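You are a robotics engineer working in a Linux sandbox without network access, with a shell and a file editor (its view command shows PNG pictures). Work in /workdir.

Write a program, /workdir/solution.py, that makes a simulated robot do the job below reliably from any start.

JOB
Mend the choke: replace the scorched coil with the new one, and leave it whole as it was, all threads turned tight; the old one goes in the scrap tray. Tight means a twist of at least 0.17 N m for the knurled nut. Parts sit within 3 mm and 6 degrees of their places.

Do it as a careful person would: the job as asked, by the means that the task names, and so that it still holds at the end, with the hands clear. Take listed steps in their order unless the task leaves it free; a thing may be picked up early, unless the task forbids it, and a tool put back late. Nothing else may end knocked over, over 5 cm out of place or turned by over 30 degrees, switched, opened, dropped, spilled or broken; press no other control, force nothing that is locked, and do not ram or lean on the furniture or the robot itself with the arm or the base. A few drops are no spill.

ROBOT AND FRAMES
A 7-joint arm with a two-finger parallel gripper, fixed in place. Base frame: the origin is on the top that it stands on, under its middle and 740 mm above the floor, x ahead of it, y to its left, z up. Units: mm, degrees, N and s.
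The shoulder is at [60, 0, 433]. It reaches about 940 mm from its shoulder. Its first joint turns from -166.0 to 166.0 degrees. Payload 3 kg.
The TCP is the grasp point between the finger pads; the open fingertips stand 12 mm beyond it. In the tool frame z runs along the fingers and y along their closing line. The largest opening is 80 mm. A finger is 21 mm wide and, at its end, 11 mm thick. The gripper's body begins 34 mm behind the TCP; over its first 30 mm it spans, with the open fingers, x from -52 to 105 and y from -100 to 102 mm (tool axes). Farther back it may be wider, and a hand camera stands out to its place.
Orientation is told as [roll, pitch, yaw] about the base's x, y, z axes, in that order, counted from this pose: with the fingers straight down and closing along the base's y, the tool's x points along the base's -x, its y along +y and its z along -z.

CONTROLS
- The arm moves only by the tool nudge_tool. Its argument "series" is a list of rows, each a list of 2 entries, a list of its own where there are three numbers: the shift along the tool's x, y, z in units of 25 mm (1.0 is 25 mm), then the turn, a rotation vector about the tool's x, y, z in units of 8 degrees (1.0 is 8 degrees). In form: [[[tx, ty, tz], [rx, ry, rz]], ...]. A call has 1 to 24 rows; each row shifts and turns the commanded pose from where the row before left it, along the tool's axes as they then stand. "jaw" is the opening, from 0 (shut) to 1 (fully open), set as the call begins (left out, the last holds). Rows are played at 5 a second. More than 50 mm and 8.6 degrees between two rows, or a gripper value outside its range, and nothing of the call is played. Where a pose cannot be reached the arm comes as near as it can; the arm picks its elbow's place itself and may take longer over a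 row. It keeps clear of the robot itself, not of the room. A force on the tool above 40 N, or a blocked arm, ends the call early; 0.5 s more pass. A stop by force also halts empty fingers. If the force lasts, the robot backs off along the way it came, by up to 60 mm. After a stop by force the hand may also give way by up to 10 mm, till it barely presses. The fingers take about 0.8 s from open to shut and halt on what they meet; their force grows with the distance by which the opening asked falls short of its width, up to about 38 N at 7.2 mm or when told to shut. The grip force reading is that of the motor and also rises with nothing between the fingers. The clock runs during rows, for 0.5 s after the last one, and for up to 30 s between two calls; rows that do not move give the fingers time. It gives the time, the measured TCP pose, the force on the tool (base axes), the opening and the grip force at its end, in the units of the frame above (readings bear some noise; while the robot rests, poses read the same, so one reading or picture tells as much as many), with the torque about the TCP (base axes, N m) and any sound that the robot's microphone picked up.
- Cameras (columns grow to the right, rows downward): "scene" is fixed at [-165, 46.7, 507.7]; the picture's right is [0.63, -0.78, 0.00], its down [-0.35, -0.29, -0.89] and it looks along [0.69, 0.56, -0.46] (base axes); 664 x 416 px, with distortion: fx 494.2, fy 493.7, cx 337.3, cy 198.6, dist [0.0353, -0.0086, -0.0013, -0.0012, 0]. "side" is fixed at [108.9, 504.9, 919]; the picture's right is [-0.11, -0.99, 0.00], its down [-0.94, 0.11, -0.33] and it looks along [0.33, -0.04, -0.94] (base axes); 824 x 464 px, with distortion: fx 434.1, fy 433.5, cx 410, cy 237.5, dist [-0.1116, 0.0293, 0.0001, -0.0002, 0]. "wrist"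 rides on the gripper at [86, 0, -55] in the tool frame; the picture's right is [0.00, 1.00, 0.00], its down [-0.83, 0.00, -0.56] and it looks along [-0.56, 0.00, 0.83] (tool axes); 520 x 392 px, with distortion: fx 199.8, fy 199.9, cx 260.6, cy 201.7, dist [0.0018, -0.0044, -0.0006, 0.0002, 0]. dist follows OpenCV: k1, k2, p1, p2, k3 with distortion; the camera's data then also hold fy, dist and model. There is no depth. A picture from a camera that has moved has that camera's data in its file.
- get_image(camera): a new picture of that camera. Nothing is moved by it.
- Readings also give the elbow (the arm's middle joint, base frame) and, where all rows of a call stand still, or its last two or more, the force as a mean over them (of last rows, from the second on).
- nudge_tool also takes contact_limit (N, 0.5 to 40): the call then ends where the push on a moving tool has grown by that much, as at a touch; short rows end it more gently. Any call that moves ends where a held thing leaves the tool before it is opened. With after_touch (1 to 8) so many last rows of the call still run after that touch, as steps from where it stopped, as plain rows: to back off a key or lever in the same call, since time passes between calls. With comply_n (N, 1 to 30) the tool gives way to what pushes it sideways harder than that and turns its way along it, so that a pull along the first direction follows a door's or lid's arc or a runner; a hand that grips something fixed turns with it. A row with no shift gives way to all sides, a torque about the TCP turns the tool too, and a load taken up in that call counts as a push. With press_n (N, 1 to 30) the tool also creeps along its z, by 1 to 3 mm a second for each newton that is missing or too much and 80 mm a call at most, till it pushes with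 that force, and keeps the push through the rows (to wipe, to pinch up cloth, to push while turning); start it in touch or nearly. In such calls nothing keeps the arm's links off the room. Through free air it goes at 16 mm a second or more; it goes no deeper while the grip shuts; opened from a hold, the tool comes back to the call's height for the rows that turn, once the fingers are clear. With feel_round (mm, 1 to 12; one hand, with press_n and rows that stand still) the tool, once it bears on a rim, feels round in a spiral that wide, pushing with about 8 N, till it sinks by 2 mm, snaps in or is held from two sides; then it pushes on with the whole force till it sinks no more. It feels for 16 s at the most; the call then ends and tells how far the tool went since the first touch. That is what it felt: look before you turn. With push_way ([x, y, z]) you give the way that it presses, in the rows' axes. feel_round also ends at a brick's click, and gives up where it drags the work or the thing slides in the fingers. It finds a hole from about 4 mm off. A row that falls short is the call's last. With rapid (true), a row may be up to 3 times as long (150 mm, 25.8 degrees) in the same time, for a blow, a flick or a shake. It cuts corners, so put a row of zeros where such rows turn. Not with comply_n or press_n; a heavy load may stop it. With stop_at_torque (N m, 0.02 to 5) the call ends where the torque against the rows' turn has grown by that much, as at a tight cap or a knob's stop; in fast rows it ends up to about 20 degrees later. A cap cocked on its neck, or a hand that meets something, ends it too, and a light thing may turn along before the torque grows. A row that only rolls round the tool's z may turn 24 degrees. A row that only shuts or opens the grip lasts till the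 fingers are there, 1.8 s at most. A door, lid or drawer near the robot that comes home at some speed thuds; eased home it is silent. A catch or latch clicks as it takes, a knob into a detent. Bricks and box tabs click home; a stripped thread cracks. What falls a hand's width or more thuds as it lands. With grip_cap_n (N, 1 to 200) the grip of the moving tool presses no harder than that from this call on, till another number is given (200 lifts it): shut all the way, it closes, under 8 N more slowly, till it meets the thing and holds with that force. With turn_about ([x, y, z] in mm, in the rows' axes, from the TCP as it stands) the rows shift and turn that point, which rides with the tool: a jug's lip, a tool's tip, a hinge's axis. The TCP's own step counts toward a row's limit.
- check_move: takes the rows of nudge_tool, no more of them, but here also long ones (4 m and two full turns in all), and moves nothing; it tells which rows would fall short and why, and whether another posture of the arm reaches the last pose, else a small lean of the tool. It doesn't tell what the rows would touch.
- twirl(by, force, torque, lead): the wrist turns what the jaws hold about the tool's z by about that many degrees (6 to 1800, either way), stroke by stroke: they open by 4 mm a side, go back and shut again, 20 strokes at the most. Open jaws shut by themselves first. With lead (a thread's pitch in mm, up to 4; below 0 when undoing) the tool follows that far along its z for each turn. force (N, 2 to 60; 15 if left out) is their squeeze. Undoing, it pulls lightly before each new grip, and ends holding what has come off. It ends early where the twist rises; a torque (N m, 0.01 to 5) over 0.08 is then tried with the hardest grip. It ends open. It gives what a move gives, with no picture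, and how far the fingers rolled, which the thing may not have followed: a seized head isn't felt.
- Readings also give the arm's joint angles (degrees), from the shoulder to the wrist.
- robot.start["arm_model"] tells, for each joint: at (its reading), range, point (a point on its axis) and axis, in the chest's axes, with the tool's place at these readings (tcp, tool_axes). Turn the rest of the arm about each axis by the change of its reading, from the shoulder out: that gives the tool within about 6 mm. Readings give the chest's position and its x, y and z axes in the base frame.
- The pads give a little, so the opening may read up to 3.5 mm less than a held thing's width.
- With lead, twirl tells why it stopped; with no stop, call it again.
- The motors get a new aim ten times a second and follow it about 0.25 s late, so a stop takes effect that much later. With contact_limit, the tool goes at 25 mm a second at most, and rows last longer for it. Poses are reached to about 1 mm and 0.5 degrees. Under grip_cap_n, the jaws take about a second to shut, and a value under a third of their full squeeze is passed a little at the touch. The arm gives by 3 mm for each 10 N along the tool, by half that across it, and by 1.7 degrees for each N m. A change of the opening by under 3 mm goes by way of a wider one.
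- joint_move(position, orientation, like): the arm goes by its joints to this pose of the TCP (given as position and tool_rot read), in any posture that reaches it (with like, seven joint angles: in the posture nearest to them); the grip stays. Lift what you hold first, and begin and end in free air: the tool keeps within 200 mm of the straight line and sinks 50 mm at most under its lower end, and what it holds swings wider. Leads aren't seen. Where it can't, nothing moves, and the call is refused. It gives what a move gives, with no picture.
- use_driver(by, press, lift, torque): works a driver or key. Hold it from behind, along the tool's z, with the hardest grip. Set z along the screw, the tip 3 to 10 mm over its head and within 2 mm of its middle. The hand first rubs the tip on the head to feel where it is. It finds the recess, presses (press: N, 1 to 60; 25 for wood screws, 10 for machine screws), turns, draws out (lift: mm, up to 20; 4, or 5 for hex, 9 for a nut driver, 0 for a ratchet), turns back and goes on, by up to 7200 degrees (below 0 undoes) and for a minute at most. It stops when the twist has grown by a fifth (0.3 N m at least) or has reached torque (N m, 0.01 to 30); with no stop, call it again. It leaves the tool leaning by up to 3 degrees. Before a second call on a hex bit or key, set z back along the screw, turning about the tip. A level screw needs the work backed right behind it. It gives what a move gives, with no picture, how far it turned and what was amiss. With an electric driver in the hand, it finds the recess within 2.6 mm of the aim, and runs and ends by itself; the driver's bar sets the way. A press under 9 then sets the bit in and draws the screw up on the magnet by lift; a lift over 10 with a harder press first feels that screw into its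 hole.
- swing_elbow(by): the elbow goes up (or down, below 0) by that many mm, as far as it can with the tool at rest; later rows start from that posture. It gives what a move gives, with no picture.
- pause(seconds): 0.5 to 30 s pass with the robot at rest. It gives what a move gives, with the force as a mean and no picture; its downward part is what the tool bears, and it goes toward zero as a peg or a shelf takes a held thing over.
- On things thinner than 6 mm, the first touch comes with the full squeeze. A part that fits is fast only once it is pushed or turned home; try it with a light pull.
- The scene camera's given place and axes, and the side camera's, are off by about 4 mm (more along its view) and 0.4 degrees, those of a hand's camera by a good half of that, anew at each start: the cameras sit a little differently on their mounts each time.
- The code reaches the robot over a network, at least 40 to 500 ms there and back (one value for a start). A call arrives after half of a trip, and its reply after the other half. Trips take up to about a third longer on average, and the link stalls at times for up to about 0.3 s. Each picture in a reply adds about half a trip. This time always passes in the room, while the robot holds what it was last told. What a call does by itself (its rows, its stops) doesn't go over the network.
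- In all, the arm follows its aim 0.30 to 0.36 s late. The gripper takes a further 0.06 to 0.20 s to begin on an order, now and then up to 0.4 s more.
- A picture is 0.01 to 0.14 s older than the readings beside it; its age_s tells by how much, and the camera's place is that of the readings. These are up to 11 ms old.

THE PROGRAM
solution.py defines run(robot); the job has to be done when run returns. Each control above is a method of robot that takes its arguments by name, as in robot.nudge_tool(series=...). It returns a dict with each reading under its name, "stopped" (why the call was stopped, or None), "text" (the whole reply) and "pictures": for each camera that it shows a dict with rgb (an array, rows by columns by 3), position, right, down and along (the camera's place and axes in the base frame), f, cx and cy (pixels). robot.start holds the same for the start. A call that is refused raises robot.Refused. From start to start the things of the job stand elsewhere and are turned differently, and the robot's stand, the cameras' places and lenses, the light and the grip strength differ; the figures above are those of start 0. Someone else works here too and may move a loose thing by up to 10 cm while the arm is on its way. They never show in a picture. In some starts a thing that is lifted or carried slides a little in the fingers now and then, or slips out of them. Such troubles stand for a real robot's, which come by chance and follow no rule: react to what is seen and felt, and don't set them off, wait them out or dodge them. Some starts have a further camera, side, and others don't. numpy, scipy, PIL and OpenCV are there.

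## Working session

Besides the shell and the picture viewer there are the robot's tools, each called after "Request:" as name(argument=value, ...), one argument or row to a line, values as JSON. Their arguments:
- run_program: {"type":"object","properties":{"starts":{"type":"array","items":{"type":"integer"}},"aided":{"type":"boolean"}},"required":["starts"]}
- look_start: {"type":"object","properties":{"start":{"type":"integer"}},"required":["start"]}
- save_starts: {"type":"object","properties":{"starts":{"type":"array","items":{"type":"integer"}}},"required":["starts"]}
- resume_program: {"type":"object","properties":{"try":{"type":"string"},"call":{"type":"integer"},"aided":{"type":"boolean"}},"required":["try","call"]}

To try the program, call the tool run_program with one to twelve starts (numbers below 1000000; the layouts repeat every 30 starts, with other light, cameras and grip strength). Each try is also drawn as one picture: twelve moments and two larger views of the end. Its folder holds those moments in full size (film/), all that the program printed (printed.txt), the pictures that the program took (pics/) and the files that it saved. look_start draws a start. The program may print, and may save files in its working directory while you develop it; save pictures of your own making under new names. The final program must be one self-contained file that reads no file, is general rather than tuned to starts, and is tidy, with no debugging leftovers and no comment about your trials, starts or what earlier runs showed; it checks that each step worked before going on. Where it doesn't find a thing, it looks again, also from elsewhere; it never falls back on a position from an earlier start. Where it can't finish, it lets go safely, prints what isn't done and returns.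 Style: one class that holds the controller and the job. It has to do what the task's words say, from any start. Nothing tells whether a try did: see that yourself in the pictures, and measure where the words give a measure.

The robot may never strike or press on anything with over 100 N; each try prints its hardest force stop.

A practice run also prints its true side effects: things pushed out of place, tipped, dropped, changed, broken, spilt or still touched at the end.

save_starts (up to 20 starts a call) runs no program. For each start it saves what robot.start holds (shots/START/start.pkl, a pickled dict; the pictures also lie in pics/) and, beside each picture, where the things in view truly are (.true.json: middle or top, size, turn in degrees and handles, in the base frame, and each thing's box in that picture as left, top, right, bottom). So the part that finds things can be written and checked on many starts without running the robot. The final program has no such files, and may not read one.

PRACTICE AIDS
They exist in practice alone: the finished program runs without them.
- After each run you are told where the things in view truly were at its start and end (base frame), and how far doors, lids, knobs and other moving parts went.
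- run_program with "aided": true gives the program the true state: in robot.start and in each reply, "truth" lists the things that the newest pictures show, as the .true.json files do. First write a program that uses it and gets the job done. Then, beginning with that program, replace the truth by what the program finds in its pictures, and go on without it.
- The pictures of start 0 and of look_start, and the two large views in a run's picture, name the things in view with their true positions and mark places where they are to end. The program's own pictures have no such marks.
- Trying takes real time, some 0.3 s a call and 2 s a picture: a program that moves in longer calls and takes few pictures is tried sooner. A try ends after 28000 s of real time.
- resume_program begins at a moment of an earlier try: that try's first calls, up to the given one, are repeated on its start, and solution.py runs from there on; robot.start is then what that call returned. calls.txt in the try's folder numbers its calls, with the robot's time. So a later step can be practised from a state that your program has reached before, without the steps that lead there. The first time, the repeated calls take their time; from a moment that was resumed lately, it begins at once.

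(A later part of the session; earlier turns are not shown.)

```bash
        view = view_of(self.robot.get_image(camera="wrist")["pictures"]["wrist"])
        view.tool = self.tool()
        view.camera = view.tool @ self.mount
        mask_hand(view, view.tool, self.reading["opening"])
        return view

    def reseat_camera(self, step, views):
        self.mount = nudged(self.mount, step)
        for view in views:
            view.camera = view.tool @ self.mount

    def assembly(self, without=None):
        """The core and the parts that are on it, in the choke's frame."""
        return placed(CORE) + [item for part in self.parts if part.place == "seat" and part is not without
                               for item in placed(part.solids, frame(part.seat))]

    def scene(self, without=None):
        """Everything whose place is known, in the base frame."""
        body = [(self.choke @ pose, solid) for pose, solid in self.assembly(without)]
        for part in self.parts:
            if part.place in ("bench", "tray") and part is not without:
                body += placed(part.solids, part.pose)
        return body

    def footprints(self, without=None, choke=True):
        areas = [patch(self.choke, 240, 84)] * choke
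        areas += [patch(part.pose, part.length, part.width) for part in self.parts
                  if part.place == "bench" and part is not without]
        return stamp(np.vstack(areas))

    def see_choke(self, views, centre=None, reach=125, mount_slack=(0,) * 6):
        """Find the choke near a point, or near where it was."""
        body = self.assembly()
        centre = spot(self.choke) if centre is None else centre
        others = placed(self.held.solids, self.tool() @ self.in_hand) if self.held else ()
        poses = candidates(views, body, centre, reach, 3, range(0, 180, 3), 3)
        if self.choke is not None:
            facing = heading(self.choke)
            poses = [self.choke] + [upright(spot(pose), facing + wrap(heading(pose) - facing, 180))
                                    for pose in poses]
        fits = [fit(views, body, pose, (5, 5, 0, 0, 0, 3), others, mount_slack) for pose in poses]
        best = max(fits, key=lambda found: found.score + 0.03 * (found is fits[0]))
        if best.score < 0.38 or best.count < 300:
            return False
        self.reseat_camera(best.mount, views)
        self.choke = best.pose
        return True

    def weigh_up(self, part, views, pose, slack):
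        """Fit a part; its score is nil unless enough of it shows, and in the right colour."""
        found = fit(views, placed(part.solids), pose, slack, self.scene(part))
        if found.count < 40 or not part.tint(*colour_at(views, apply(found.pose, part.face))):
            found.score = 0.0
        return found

    def see(self, part, views, centre, reach):
        """Find a part that stands on the bench within reach of a point."""
        tray = part is self.tray
        yaws = [0] if part.round else range(0, 90 if tray else 180, 3)
        poses = candidates(views, placed(part.solids), centre, reach, 3 if tray else 2, yaws, 6)
        poses += [part.pose] * (part.place == "bench")
        slack = (6, 6, 0, 0, 0, 0 if part.round else 4)
        taken = room(self.footprints(part)) == 0
        fits = [self.weigh_up(part, views, pose, slack) for pose in poses if not look_up(taken, spot(pose))]
        fits = [found for found in fits if found.score > (0.3 if tray else 0.42)]
        if not fits:
            return False
        best = max(fits, key=lambda found: found.score - 0.0007 * min(apart(spot(found.pose), centre), 150))
        part.pose, part.place = best.pose, "bench"
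        return True

    def see_seated(self, part, view):
        """How the part lies on its seat, as a pose in the seat's frame; None if it is not there."""
        seat = self.choke @ frame(part.seat)
        slack = (2, 2, 2, 0, 0, 0) if part.round else (2, 2, 2, 0, 2, 1)
        found = self.weigh_up(part, [view], seat, slack)
        return inverse(seat) @ found.pose if found.score > 0.35 else None

    def see_held(self, view):
        """Measure how the held part lies between the fingers."""
        part = self.held
        slack = (4, 0.5, 3, 0, 3, 0) if part.round else (4, 0.5, 3, 0.5, 3, 0.7)
        found = fit([view], placed(part.solids), view.tool @ self.in_hand, slack, spans=(12, 6, 3, 2.5))
        self.in_hand = inverse(view.tool) @ found.pose
        return found.score > 0.3

    def hunt(self, part):
        """Look for a part from above where it last was, then from further up and further off."""
        part.place = "lost"
        last = spot(part.pose)
        stations = [(last, 200, 160), (last, OVER_ALL, 300), (spot(self.choke), OVER_ALL, 350),
                    (around(450, bearing(spot(self.choke)), 0), OVER_ALL + 50, 450)]
        for centre, height, reach in stations:
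            point = around(np.clip(radius(centre), 340, 740), bearing(centre), height)
            for yaw in bearing(point) + np.array([0, 180, 90]):
                self.travel(point, yaw, jaw=1)
                view = self.look()
                if part is not self.tray and self.see_seated(part, view) is not None:
                    part.place = "seat"
                    return
                if self.see(part, [view], centre, reach):
                    return
        raise RuntimeError(f"the {part.name} is nowhere to be seen")

    def first_bearing(self):
        """Toward the reddest spot in the first pictures, which is likely to be the tray."""
        redness = np.zeros(GRID.shape[:2], np.float32)
        for picture in self.robot.start["pictures"].values():
            view = view_of(picture)
            r, g, _ = sample(view.image, project(view, GRID + UP * 15), border=cv2.BORDER_CONSTANT).T
            redness += (r > 1.6 * g + 10).T
        redness = cv2.GaussianBlur(redness, (0, 0), 30 / CELL) * (radius(GRID) < 850)
        return float(bearing(GRID.reshape(-1, 3)[redness.argmax()])) if redness.any() else 0.0

    def survey(self):
        """Look all round from above until the choke, the new coil and the tray are found."""
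        self.rise(390)
        first = self.first_bearing()
        for towards in np.clip(first + np.array([0, 50, -50, 100, -100]), -100, 95):
            self.swing(around(410, towards, 390), towards - 90)
            views = [self.look()]
            for _ in range(3):
                self.roll(90)
                views.append(self.look())
            self.views += views
            centre = around(500, towards, 0)
            if self.choke is None and self.see_choke(views, centre, 400, (2, 2, 3, 0.2, 0.2, 0.2)):
                self.reseat_camera(np.zeros(6), self.views)
            if self.choke is not None:
                wanted = [part for part in (self.tray, self.new_coil) if part.place == "lost"]
                if all([self.see(part, views, centre, 450) for part in wanted]):
                    return
        raise RuntimeError("the choke, the new coil and the tray were not all found")

    def study_choke(self):
        """Look at the choke from several sides: this places it, and the camera on the hand."""
        self.travel(at_height(spot(self.choke), OVER_ALL), self.yaw(), jaw=1)
        overview = self.look()
        if not self.see_choke([overview]):
            raise Setback("the choke is not where it was")
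        point = at_height(spot(self.choke), 175)
        yaws = [within_roll(point, heading(self.choke) + side) for side in (0, 90, 180, 270)]
        views = []
        for yaw in sorted((yaw for yaw in yaws if yaw is not None), reverse=True):
            self.travel(point, yaw)
            views.append(self.look())
        found = fit(views, self.assembly(), self.choke, (5, 5, 0, 0, 0, 3),
                    mount_slack=(2, 2, 3, 0.2, 0.2, 0.2), spans=(14, 8, 4, 2.5))
        if found.score < 0.42:
            raise Setback("the choke does not look the same from all sides")
        self.views += [overview, *views]
        self.reseat_camera(found.mount, self.views)
        self.choke = self.home = found.pose
        self.bench, self.free = map_bench(self.views, self.scene(), self.footprints(), spot(self.choke))
        return views

    def scorched_leg(self, views):
        """The index of the coil whose winding is darkest."""
        def brightness(coil):
            winding = (ray(np.arange(0, 360, 15))[:, None] * 22 + np.outer([6, 12, 18, 24], UP))
            points = apply(self.choke, winding.reshape(-1, 3) + coil.seat)
            return max(colour_at([view], points[~hidden(points, spot(view.camera), self.scene())])[0]
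                       for view in views if abs(wrap(heading(view.tool) - heading(self.choke), 180)) > 45)
        return int(np.argmin([brightness(coil) for coil in self.coils]))

    def over_choke(self, sides=(0, 90, 180, 270)):
        """Look at the choke from above, and from higher up if it does not show."""
        for height in (175, OVER_ALL):
            point = at_height(spot(self.choke), height)
            self.travel(point, self.nearest_yaw(point, heading(self.choke) + np.array(sides)))
            view = self.look()
            if self.see_choke([view], reach=0.75 * height):
                return view
        raise Setback("the choke is not where it was")

    # -------------------------------------------------------------------------------- planning

    def margins(self, part):
        """A function of points and a yaw: the room that is left round a part lying there, round
        the open fingers and round the hand."""
        taken = self.footprints(part)
        for other in self.parts:
            pose = other.pose if other.place == "bench" else other.park
            if other is not part and other is not self.tray and pose is not None:
                taken |= stamp(patch(pose, other.length, other.width))
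                taken |= stamp(patch(pose, 22, other.width + 30))
        low = np.minimum(room(taken), room(~self.bench) - 12)
        high = room(~self.free | stamp(patch(self.choke, 230, 46)))
        half = (part.length - part.width) / 2
        own = [(low, x, 0, part.width / 2 + 10) for x in np.linspace(-half, half, 9)]
        fingers = [(low, 0, side * (part.width / 2 + 12), 14) for side in (-1, 1)]
        hand = [(high, 0, y, 48) for y in (-68, 0, 68)] + [(high, -85, 0, 34)]

        def margin(points, yaw, circles=("own", "fingers", "hand")):
            groups = {"own": own, "fingers": fingers, "hand": hand}
            return np.min([look_up(plan, points + ray(yaw) * x + ray(yaw + 90) * y) - need
                           for name in circles for plan, x, y, need in groups[name]], axis=0)
        return margin

    def plan_parking(self, part):
        """A clear spot on the bench near the choke, with a clear way to it."""
        margin, origin = self.margins(part), spot(self.choke)
        points = GRID[::2, ::2][self.bench[::2, ::2]]
        points = points[(radius(points) > 350) & (radius(points) < 750)]
        way = look_up(room(~self.free), np.linspace(origin, points, 12))
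        cost = np.linalg.norm(points - origin, axis=1) + 4 * np.maximum(min(way[0, 0], 100) - way.min(0), 0)
        best = (np.inf, None)
        for yaw in range(0, 360, 15):
            left = margin(points, yaw)
            roll = (yaw - bearing(points) - ROLL_RANGE[0] - 15) % 360
            total = cost - 5 * np.minimum(left, 12) - 60 * np.minimum(left, 0)
            total[(roll > np.ptp(ROLL_RANGE) - 30) | (left < -8)] = np.inf
            if len(total) and total.min() < best[0]:
                best = (total.min(), upright(points[total.argmin()], yaw))
        if best[1] is None:
            raise RuntimeError(f"there is no room on the bench for the {part.name}")
        part.park = best[1]

    def nuts_in_reach(self, centres, yaw, spare=0):
        reach = np.array([radius(centres + ray(yaw) * x) for x in STUDS])
        return (reach.min(0) >= NUT_REACH[0] + spare) & (reach.max(0) <= NUT_REACH[1] - spare)

    def plan_slide(self):
        """The nearest pose of the choke in which both nuts can be turned, with a clear way to it."""
        low, high = room(~self.bench | self.footprints(choke=False)), room(~self.free)
        rim = loop(rectangle(240, 84), 0)[::3, :3]
        origin, facing = spot(self.choke), heading(self.choke)
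        least = min(look_up(low, apply(self.choke, rim)).min(), 12)
        best = (np.inf, None)
        for twist in range(-60, 61, 10):
            goals = plan_grid(origin, 160, 8).reshape(-1, 3)
            goals = goals[self.nuts_in_reach(goals, facing + twist, 10)]
            if not len(goals):
                continue
            left = np.array([look_up(low, (origin + share * (goals - origin))[:, None]
                                     + rim @ turn(UP * (facing + share * twist)).T).min(1)
                             for share in (0.25, 0.5, 0.75, 1)])
            headroom = np.min([look_up(high, goals + ray(facing + twist) * x) for x in STUDS], axis=0)
            cost = (np.linalg.norm(goals - origin, axis=1) + 2.5 * abs(twist)
                    + 2 * np.maximum(25 - left[-1], 0) + 4 * np.maximum(60 - headroom, 0))
            cost[left.min(0) < least] = np.inf
            if cost.min() < best[0]:
                best = (cost.min(), upright(goals[cost.argmin()], facing + twist))
        if best[1] is None:
            raise RuntimeError("there is no room to bring the nuts within reach")
        return best[1]

    # -------------------------------------------------------------------------------- handling

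    def slide(self, goal):
        """Slide the whole choke over the bench by its clamp bar, taking some of its weight."""
        self.over_choke()
        shift, twist = spot(goal) - spot(self.choke), wrap(heading(goal) - heading(self.choke), 180)
        ends = [self.choke, upright(spot(goal), heading(self.choke) + twist)]
        grips = {x: [apply(end, [x, 0, 94]) for end in ends] for x in range(-45, 46, 15)}
        along = min(grips, key=lambda x: abs(x) + 10 * sum(
            abs(radius(point) - np.clip(radius(point), 320, 765)) for point in grips[x]))
        start, end = grips[along]
        yaws = [heading(self.choke) + side for side in (0, 180)]
        yaw = self.nearest_yaw(start, [yaw for yaw in yaws if within_roll(end, yaw + twist) is not None] or yaws)
        self.travel(start + UP * 50, yaw, jaw=0.55)
        if self.lower(start, 6, force=6, fine=4):
            raise Setback("the fingers met something beside the clamp bar")
        self.set_jaw(0)
        if abs(self.reading["opening"] - 24) > 4:
            raise Setback("the fingers missed the clamp bar")
        lift = UP * 9
        moved = self.move(start + lift, step=3)
        moved = moved and self.move(end + lift, yaw + twist, step=min(6, 2 * np.linalg.norm(shift) / (abs(twist) + 0.1) + 0.5))
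        self.move(at_height(spot(self.aim), end[2]), step=3)
        self.choke = ends[1] if moved else self.tool() @ inverse(hand_pose(start, yaw)) @ self.choke
        self.choke = upright(at_height(spot(self.choke), 0), heading(self.choke))
        self.set_jaw(44)
        self.over_choke()
        if apart(spot(self.choke), spot(goal)) > 9 or abs(wrap(heading(self.choke) - heading(goal), 180)) > 5:
            raise Setback("the choke did not slide all the way")

    def bring_in_reach(self):
        if not self.nuts_in_reach(spot(self.choke), heading(self.choke)):
            self.slide(self.plan_slide())

    def seat_yaw(self, part):
        """Bars are held lengthwise; round parts askew, which keeps the camera off the studs."""
        point = apply(self.choke, part.seat)
        if part in self.nuts:
            return float(bearing(point) + ROLL_RANGE[part.place != "seat"])
        sides = (35, 145, 215, 325) if part.round else (0, 180)
        if part.facing is not None and within_roll(point, heading(self.choke) + part.facing) is not None:
            sides = [part.facing]
        return self.nearest_yaw(point, heading(self.choke) + np.array(sides))

    def bench_yaw(self, part, point, circles):
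        """The yaw that leaves the hand the most room there, and after that the least to turn."""
        margin = self.margins(part)
        sides = np.arange(0, 360, 15 if part.round else 180) + (0 if part.round else heading(part.pose))
        yaws = [yaw for yaw in (within_roll(point, side) for side in sides) if yaw is not None]
        usual = heading(part.park) if part.park is not None else self.yaw()
        return max(yaws, key=lambda yaw: min(margin(point, yaw, circles), 5) - 0.02 * abs(wrap(yaw - usual)))

    def grip_point(self, part, foot, yaw):
        """The long bar is held off its middle, so that the camera sees one of its holes."""
        return foot + UP * part.grip - ray(yaw) * (12 if part.length > 200 else 0)

    def close_on(self, part, foot, yaw):
        point = self.grip_point(part, foot, yaw)
        if apart(point, spot(self.aim)) > 1 or spot(self.aim)[2] > point[2] + 40:
            self.glide(point + UP * (part.height - part.grip + 22), yaw, step=20)
        if self.lower(point, 4, force=5) and spot(self.aim)[2] > point[2] + 3:
            raise Setback(f"the fingers came down on something at the {part.name}")
        self.set_jaw(0)
        if not -3 < self.reading["opening"] - part.width < 1.8:
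            raise Setback(f"the fingers did not close on the {part.name}")

    def take(self, part, foot):
        self.held, part.place = part, "hand"
        self.in_hand = inverse(self.tool()) @ upright(foot, self.yaw())

    def release(self, place):
        part, pose = self.held, self.tool() @ self.in_hand
        self.held, part.place = None, place
        part.pose = upright(at_height(spot(pose), 4 * (place == "tray")), heading(pose))
        self.set_jaw(part.width + 14)

    def reach_for_seated(self, part):
        """Hover over a part's seat with the choke in view; gives the foot's place and the yaw."""
        for _ in range(3):
            foot, yaw = apply(self.choke, part.seat), self.seat_yaw(part)
            self.travel(at_height(self.grip_point(part, foot, yaw), 160), yaw, jaw=(part.width + 14) / 80)
            if not self.see_choke([self.look()]):
                self.over_choke()
            elif apart(apply(self.choke, part.seat), foot) < 8:
                return apply(self.choke, part.seat), self.seat_yaw(part)
        raise Setback("the choke does not stay in its place")

    def lift_off(self, part):
        foot, yaw = self.reach_for_seated(part)
        self.close_on(part, foot, yaw)
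        part.facing = round(yaw - heading(self.choke))
        self.take(part, foot)
        if not self.move(spot(self.aim) + UP * (part.entry - part.seat[2] + 4), step=5, contact_limit=20):
            raise Setback(f"the {part.name} is stuck")

    def unscrew(self, nut):
        foot, yaw = self.reach_for_nut(nut, 0)
        stroke = np.ptp(ROLL_RANGE)
        for count in range(1, 15):
            self.roll(stroke, lead=min(stroke / 360, max(0, THREAD - nut.off)), jaw=0)
            nut.off = min(nut.off + stroke / 360, THREAD)
            if abs(self.reading["opening"] - nut.width) > 3:
                raise Setback("the fingers lost the nut")
            if nut.off == THREAD:
                start = spot(self.aim)
                self.play(self.route(self.aim, self.yaw(), start + UP * 4, self.yaw(), 2))
                self.play([self.aim] * 3)
                if self.pull() > -3.5:
                    self.take(nut, at_height(foot, spot(self.tool())[2] - nut.grip))
                    self.glide(start + UP * 14, step=5)
                    return
                self.move(start)
            self.roll(yaw - self.yaw(), jaw=(nut.width + 12) / 80)
        raise RuntimeError("a nut does not come off")

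    def reach_for_nut(self, nut, end):
        """Grip a nut on its stud, with the wrist at one end (0 or 1) of its range."""
        for _ in range(3):
            foot = apply(self.choke, nut.seat + UP * nut.off)
            yaw = float(bearing(foot) + ROLL_RANGE[end])
            self.travel(at_height(foot, 160), yaw, jaw=(nut.width + 14) / 80)
            if not self.see_choke([self.look()]):
                self.over_choke()
            if apart(apply(self.choke, nut.seat), foot) < 3:
                foot = apply(self.choke, nut.seat + UP * nut.off)
                self.close_on(nut, foot, yaw)
                return foot, yaw
        raise Setback("the choke does not stay in its place")

    def pick_up(self, part):
        """Look at a part on the bench from close by, and again if it has moved; then take it."""
        for _ in range(4):
            foot = spot(part.pose)
            yaw = self.bench_yaw(part, foot, ("fingers", "hand"))
            self.travel(self.grip_point(part, foot, yaw) + UP * 85, yaw, jaw=(part.width + 14) / 80)
            if not self.see(part, [self.look()], foot, 130):
                self.hunt(part)
                raise Setback(f"the {part.name} had moved")
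            askew = 0 if part.round else wrap(heading(part.pose) - yaw, 180)
            if apart(spot(part.pose), foot) < 12 and abs(askew) < 8:
                self.close_on(part, spot(part.pose), yaw + askew)
                self.take(part, spot(part.pose))
                self.glide(spot(self.aim) + UP * 20, step=10)
                return
        raise Setback(f"the {part.name} does not stay in its place")

    def hand_for(self, foot, yaw):
        """The TCP and yaw that bring the held part's foot to a point, turned to a yaw."""
        lying = FINGERS_DOWN @ self.in_hand[:3, :3]
        yaw -= 0 if self.held.round else np.degrees(np.arctan2(lying[1, 0], lying[0, 0]))
        return foot - turn(UP * yaw) @ FINGERS_DOWN @ spot(self.in_hand), yaw

    def foot_height(self):
        return spot(self.tool() @ self.in_hand)[2]

    def set_down(self, foot, yaw):
        """Lower the held part until it stands; True if that is at the expected height."""
        point, yaw = self.hand_for(foot, yaw)
        self.travel(point + UP * 45, yaw)
        touched = self.lower(point - UP * 8, 14)
        return touched and abs(self.foot_height() - foot[2]) < 8

    def set_aside(self):
        part = self.held
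        if part.park is None or self.margins(part)(spot(part.park), heading(part.park)) < -8:
            self.plan_parking(part)
        foot = spot(part.park)
        if not self.set_down(foot, within_roll(foot, heading(part.park))):
            self.bench &= ~stamp(patch(part.park, part.length, part.width))
            raise Setback(f"the bench is not clear for the {part.name}")
        self.release("bench")

    def insert(self):
        """Put the held part over its posts and down on its seat."""
        part = self.held
        foot, yaw = apply(self.choke, part.seat), self.seat_yaw(part)
        beside = ray(yaw + 90) * (0 if part.round else 40)
        beside *= 1 if look_up(room(~self.free), foot + beside) > look_up(room(~self.free), foot - beside) else -1
        self.travel(at_height(self.hand_for(foot, yaw)[0] + beside, OVER_CHOKE + part.grip), yaw)
        view = self.look()
        seen = self.see_held(view)
        lying = self.tool() @ self.in_hand
        offset = spot(lying) + UP * part.grip - spot(self.tool())
        if not seen or lying[2, 2] < np.cos(np.radians(3)) or abs(offset[2]) > 5 or np.linalg.norm(offset) > 20:
            self.set_aside()
            raise Setback(f"the {part.name} had slid in the fingers")
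        before = foot
        if not self.see_choke([view]):
            self.over_choke()
        foot, yaw = apply(self.choke, part.seat), self.seat_yaw(part)
        if apart(foot, before) > 8:
            raise Setback("the choke had moved")
        foot[2] += THREAD * (part in self.nuts)
        point, yaw = self.hand_for(foot, yaw)
        over = point + UP * (part.entry - foot[2] + 4)
        self.glide(at_height(over, spot(self.aim)[2]), yaw)
        self.glide(over, step=15)
        for _ in range(4):
            self.lower(over - UP * 7, 7, force=2, fine=1) or self.lower(point - UP * 4, 8)
            if self.foot_height() > foot[2] + 3 and part.round:
                self.play([self.aim] * 2, press_n=8, feel_round=4)
            if self.foot_height() < foot[2] + 3:
                return
            self.glide(over, step=5)
        raise Setback(f"the {part.name} does not go over its posts")

    def turn_nut(self, nut, turns):
        """Run the gripped nut down by so many turns, taking a new grip where the wrist's range ends."""
        goal = nut.off - turns
        while nut.off > goal + 0.01:
            low, high = bearing(spot(self.aim)) + np.array(ROLL_RANGE)
            by = min((nut.off - goal) * 360, high - low)
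            if self.yaw() - low < by - 1:
                self.roll(30 * ((high - self.yaw() + 1) // 30), jaw=(nut.width + 12) / 80)
                by = min(by, self.yaw() - low + 1)
            before = self.yaw()
            self.roll(-by, lead=-by / 360, jaw=0)
            if abs(self.reading["opening"] - nut.width) > 3 or before - self.yaw() < 1:
                raise Setback("the fingers lost the nut")
            nut.off -= (before - self.yaw()) / 360

    def creep(self, nut, twist):
        """Turn the gripped nut on in small steps until it resists with this twist."""
        firm, felt = 0, 0.0
        for _ in range(150):
            if self.yaw() - bearing(spot(self.aim)) < ROLL_RANGE[0] + 8:
                self.roll(270, lead=-0.5, jaw=(nut.width + 12) / 80)
                self.set_jaw(0)
            step = 7 if felt < 0.1 else 3
            self.roll(-step)
            nut.off -= step / 360
            felt = self.reading["torque"][2]
            firm += felt > 0.21
            if felt > twist:
                self.play([self.aim] * 2)
                felt = (felt + self.reading["torque"][2]) / 2
            if felt > twist or firm > 12:
                return
        raise RuntimeError("a nut does not get tight")

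    # ------------------------------------------------------------------------------------- job

    def persist(self, step, *arguments):
        """Each step starts from whatever state it finds, so after a setback it is simply redone."""
        for _ in range(8):
            try:
                return step(*arguments)
            except Setback as setback:
                reason = setback
                self.back_off()
        raise RuntimeError(reason)

    def back_off(self):
        try:
            if not self.held:
                self.set_jaw(min(80, max(self.reading["opening"] + 14, 40)))
            self.rise(OVER_CHOKE + 36)
        except Setback:
            pass

    def take_off(self, part):
        if part.place == "lost":
            self.hunt(part)
        if part.place == "seat":
            self.unscrew(part) if part in self.nuts else self.lift_off(part)
        if part.place == "hand":
            self.set_aside()

    def scrap(self, coil):
        if coil.place == "lost":
            self.hunt(coil)
        if coil.place == "seat":
            self.lift_off(coil)
        elif coil.place == "bench":
            self.pick_up(coil)
        for _ in range(3):
            middle = spot(self.tray.pose)
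            foot = around(np.clip(300, radius(middle), radius(middle) + 18), bearing(middle), 4)
            yaw = self.bench_yaw(coil, foot, ("hand",))
            self.travel(at_height(foot, OVER_CHOKE + coil.grip), yaw)
            if not self.see(self.tray, [self.look()], middle, 130):
                self.hunt(self.tray)
            elif apart(spot(self.tray.pose), middle) < 6:
                if not self.set_down(foot, yaw):
                    raise Setback("the coil did not reach the tray's floor")
                self.release("tray")
                return
        raise Setback("the tray does not stay in its place")

    def put_on(self, part):
        if part.place == "lost":
            self.hunt(part)
        if part.place == "bench":
            self.pick_up(part)
        if part.place == "hand":
            self.insert()
            if part in self.nuts:
                self.held, part.place, part.off = None, "seat", THREAD
                self.turn_nut(part, THREAD - 0.3)
                self.set_jaw(part.width + 14)
                return
            self.release("seat")
        self.rise(160)
        lying = self.see_seated(part, self.look())
        if lying is None or np.linalg.norm(spot(lying)) > 3:
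            part.place = "lost"
            raise Setback(f"the {part.name} is not on its seat")

    def tighten(self, nut, twist):
        self.reach_for_nut(nut, 1)
        self.creep(nut, twist)
        self.set_jaw(nut.width + 14)

    def steps(self):
        """The job, step by step; each is named before it is done."""
        yield "finding the choke, the new coil and the tray"
        self.persist(self.survey)
        leg = self.scorched_leg(self.persist(self.study_choke))
        old_coil, ring = self.coils[leg], self.rings[leg]
        old_coil.name, self.new_coil.seat = "scorched coil", old_coil.seat
        yield "bringing both nuts within reach"
        self.persist(self.bring_in_reach)
        for part in (*self.bars, ring, *self.nuts):
            self.plan_parking(part)
        for nut in self.nuts:
            nut.off = 0.0
        for part in (*self.nuts, *self.bars, ring):
            yield f"taking off the {part.name}"
            self.persist(self.take_off, part)
        yield "putting the scorched coil in the tray"
        self.persist(self.scrap, old_coil)
        for part in (self.new_coil, ring, *reversed(self.bars), *self.nuts):
            yield f"putting on the {part.name}"
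            self.persist(self.put_on, part)
            part.park = None
        yield "tightening the nuts"
        first, second = self.nuts
        for nut, twist in ((second, 0.12), (first, TIGHT), (second, TIGHT), (first, TIGHT - 0.04)):
            self.persist(self.tighten, nut, twist)
        yield "sliding the choke back to its place"
        if apart(spot(self.choke), spot(self.home)) > 10 or abs(wrap(heading(self.choke) - heading(self.home))) > 6:
            self.persist(self.slide, self.home)

    def let_go(self):
        """Put down what is held, open the fingers and lift them clear."""
        if self.held:
            self.persist(self.set_aside)
        self.back_off()
        self.rise(260)

    def run(self):
        doing = None
        try:
            for doing in self.steps():
                pass
            print("The choke is mended and the scorched coil is in the tray.")
        except (RuntimeError, self.robot.Refused) as trouble:
            print(f"Not done: {doing}, and all that follows it: {trouble}.")
        try:
            self.let_go()
        except (RuntimeError, Setback, self.robot.Refused) as trouble:
            print(f"The hand could not be put safely away: {trouble}.")


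def run(robot):
    ChokeRepair(robot).run()
E
sed -i 's/^from types import SimpleNamespace as Record/import re\nfrom types import SimpleNamespace as Record/' dev/p1_geom.py
cat > dev/spy.py <<'E'


# ======== DEV ONLY ========
import pickle, time, traceback, functools
np.set_printoptions(suppress=True,precision=1,linewidth=250)
_f=None; _log=[]; _depth=[0]; _job=[None]; _truth={}
def say(*a): print(' '*_depth[0]+' '.join(map(str,a)),file=_f,flush=True)
class Spy:
    def __init__(s,r): s._r=r; s.start=r.start; s.Refused=r.Refused; s.n=0; s.last=r.start
    def __getattr__(s,name):
        def call(**k):
            s.n+=1; r=getattr(s._r,name)(**k)
            for t in r.get('truth',[]):
                if 'centre' in t: _truth.setdefault(s.n,[]).append(t)
            if name=='get_image':
                j=_job[0]
                _log.append({'n':s.n,**{k:v for k,v in s.last.items() if k not in('pictures','truth','text')},'truth':r.get('truth',[]),'mount':j.mount.copy(),'choke':j.choke,'held':j.held and j.held.name,'in_hand':j.in_hand,'parts':[(p.name,p.place,p.pose) for p in j.parts]})
                say('#%d look'%s.n); return r
            s.last=r; s.note=(name,k); return r
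        return call
def _d(x):
    if isinstance(x,Record): return getattr(x,'name','view')
    if isinstance(x,np.ndarray) and x.shape==(4,4): return f'<{spot(x)} {heading(x):.1f}>'
    if isinstance(x,float): return f'{x:.2f}'
    if isinstance(x,(list,tuple)): return '['+','.join(_d(y) for y in x[:6])+']'
    return str(x)
def _err(name,pose):
    if not _truth or _job[0].robot.n not in _truth: return ''
    T=[t for t in _truth[_job[0].robot.n] if t['name']==name]
    if not T: return 'unseen'
    t=min(T,key=lambda t:np.linalg.norm(np.array(t['centre'])-spot(pose)))
    c=apply(pose,[0,0,t['size'][2]/2])
    return f"ERR {c-t['centre']} yaw {wrap(heading(pose)-t['yaw'],180):.1f} tilt {t['tilt']}"
def _trace(name):
    f=getattr(ChokeRepair,name)
    def g(self,*a,**k):
        say('>',name,*map(_d,a)); _depth[0]+=1
        try: r=f(self,*a,**k)
        except Exception as e:
            if not hasattr(e,'_seen'): e._seen=1; say('!!',type(e).__name__,e)
            raise
        finally: _depth[0]-=1
        if name=='see_choke' and r: say('  =',_d(self.choke),_err('choke core',self.choke),_sc)
        elif name=='see': say('  =',r,r and _d(a[0].pose),r and _err(a[0].name,a[0].pose),_sc)
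        elif name=='see_held': say('  =',r,spot(self.in_hand),turn_between(FINGERS_DOWN,self.in_hand[:3,:3]),_err(self.held.name,self.tool()@self.in_hand),_sc)
        elif name=='see_seated': say('  =',None if r is None else (spot(r),turn_between(np.eye(3),r[:3,:3])),_sc)
        elif name=='plan_parking': say('  =',_d(a[0].park))
        elif name=='study_choke': say('  =',_d(self.choke),_err('choke core',self.choke),_sc); np.savez_compressed('map.npz',bench=self.bench,free=self.free)
        elif r is not None and name!='reach_for_nut': say('  =',_d(r))
        _sc.clear()
        return r
    setattr(ChokeRepair,name,g)
_sc=[]; _fit=fit; _col=colour_at
def fit(*a,**k):
    r=_fit(*a,**k); _sc.append((round(r.score,2),r.count)); return r
def colour_at(*a):
    r=_col(*a); _sc.append('/'.join('%d'%x for x in r)); return r
_play=ChokeRepair.play
def _p(self,poses,**k):
    want=poses[-1]
    try: return _play(self,poses,**k)
    finally:
        l=self.reading; T=self.tool()
        std=('clock','position','tool_rot','force','torque','opening','gripper_force','joint angles','elbow','joints allow','chest','mean force')
        ex=[x for x in l['text'].split('\n') if x and not x.startswith(std)]
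        say(f"#{self.robot.n} {l['clock']:.0f}s n{len(poses)}",spot(T),round(self.yaw()),'e',spot(T)-spot(want),(T[:3,:3]@turn_between(want[:3,:3],T[:3,:3])),'F',np.array(l.get('mean force',l['force'])),'T%.2f'%l['torque'][2],'op',l['opening'],'j3',round(l['joint angles'][2]),' '.join(f'{a}={_d(b)}' for a,b in k.items()),('STOP '+l['stopped']) if l['stopped'] else '',*ex)
ChokeRepair.play=_p
for _n in 'survey study_choke scorched_leg first_bearing swing see_choke see see_seated see_held hunt over_choke plan_parking plan_slide slide take_off scrap put_on tighten unscrew lift_off pick_up set_aside insert turn_nut creep reach_for_nut back_off let_go'.split():
    if hasattr(ChokeRepair,_n): _trace(_n)
def run(robot):
    global _f
    _f=open('log.txt','w'); t=time.process_time()
    j=_job[0]=ChokeRepair(Spy(robot))
    try: j.run()
    except Exception: say(traceback.format_exc()); print(traceback.format_exc()[-600:])
    finally: pickle.dump(_log,open('log.pkl','wb')); say('cpu',time.process_time()-t)
E
cat > dev/build.sh <<'E'
#!/bin/sh
cd /workdir/dev
if [ "$1" = final ]; then cat p1_geom.py p2_parts.py p3_map.py p4_job.py > ../solution.py
else cat p1_geom.py p2_parts.py p3_map.py p4_job.py spy.py > ../solution.py; fi
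python3 -c "import ast;ast.parse(open('../solution.py').read())"
E
chmod +x dev/build.sh; dev/build.sh; python3 -m pyflakes solution.py 2>&1 | head; wc -l solution.py
```

```text
python3.13: No module named pyflakes
1403 solution.py
```

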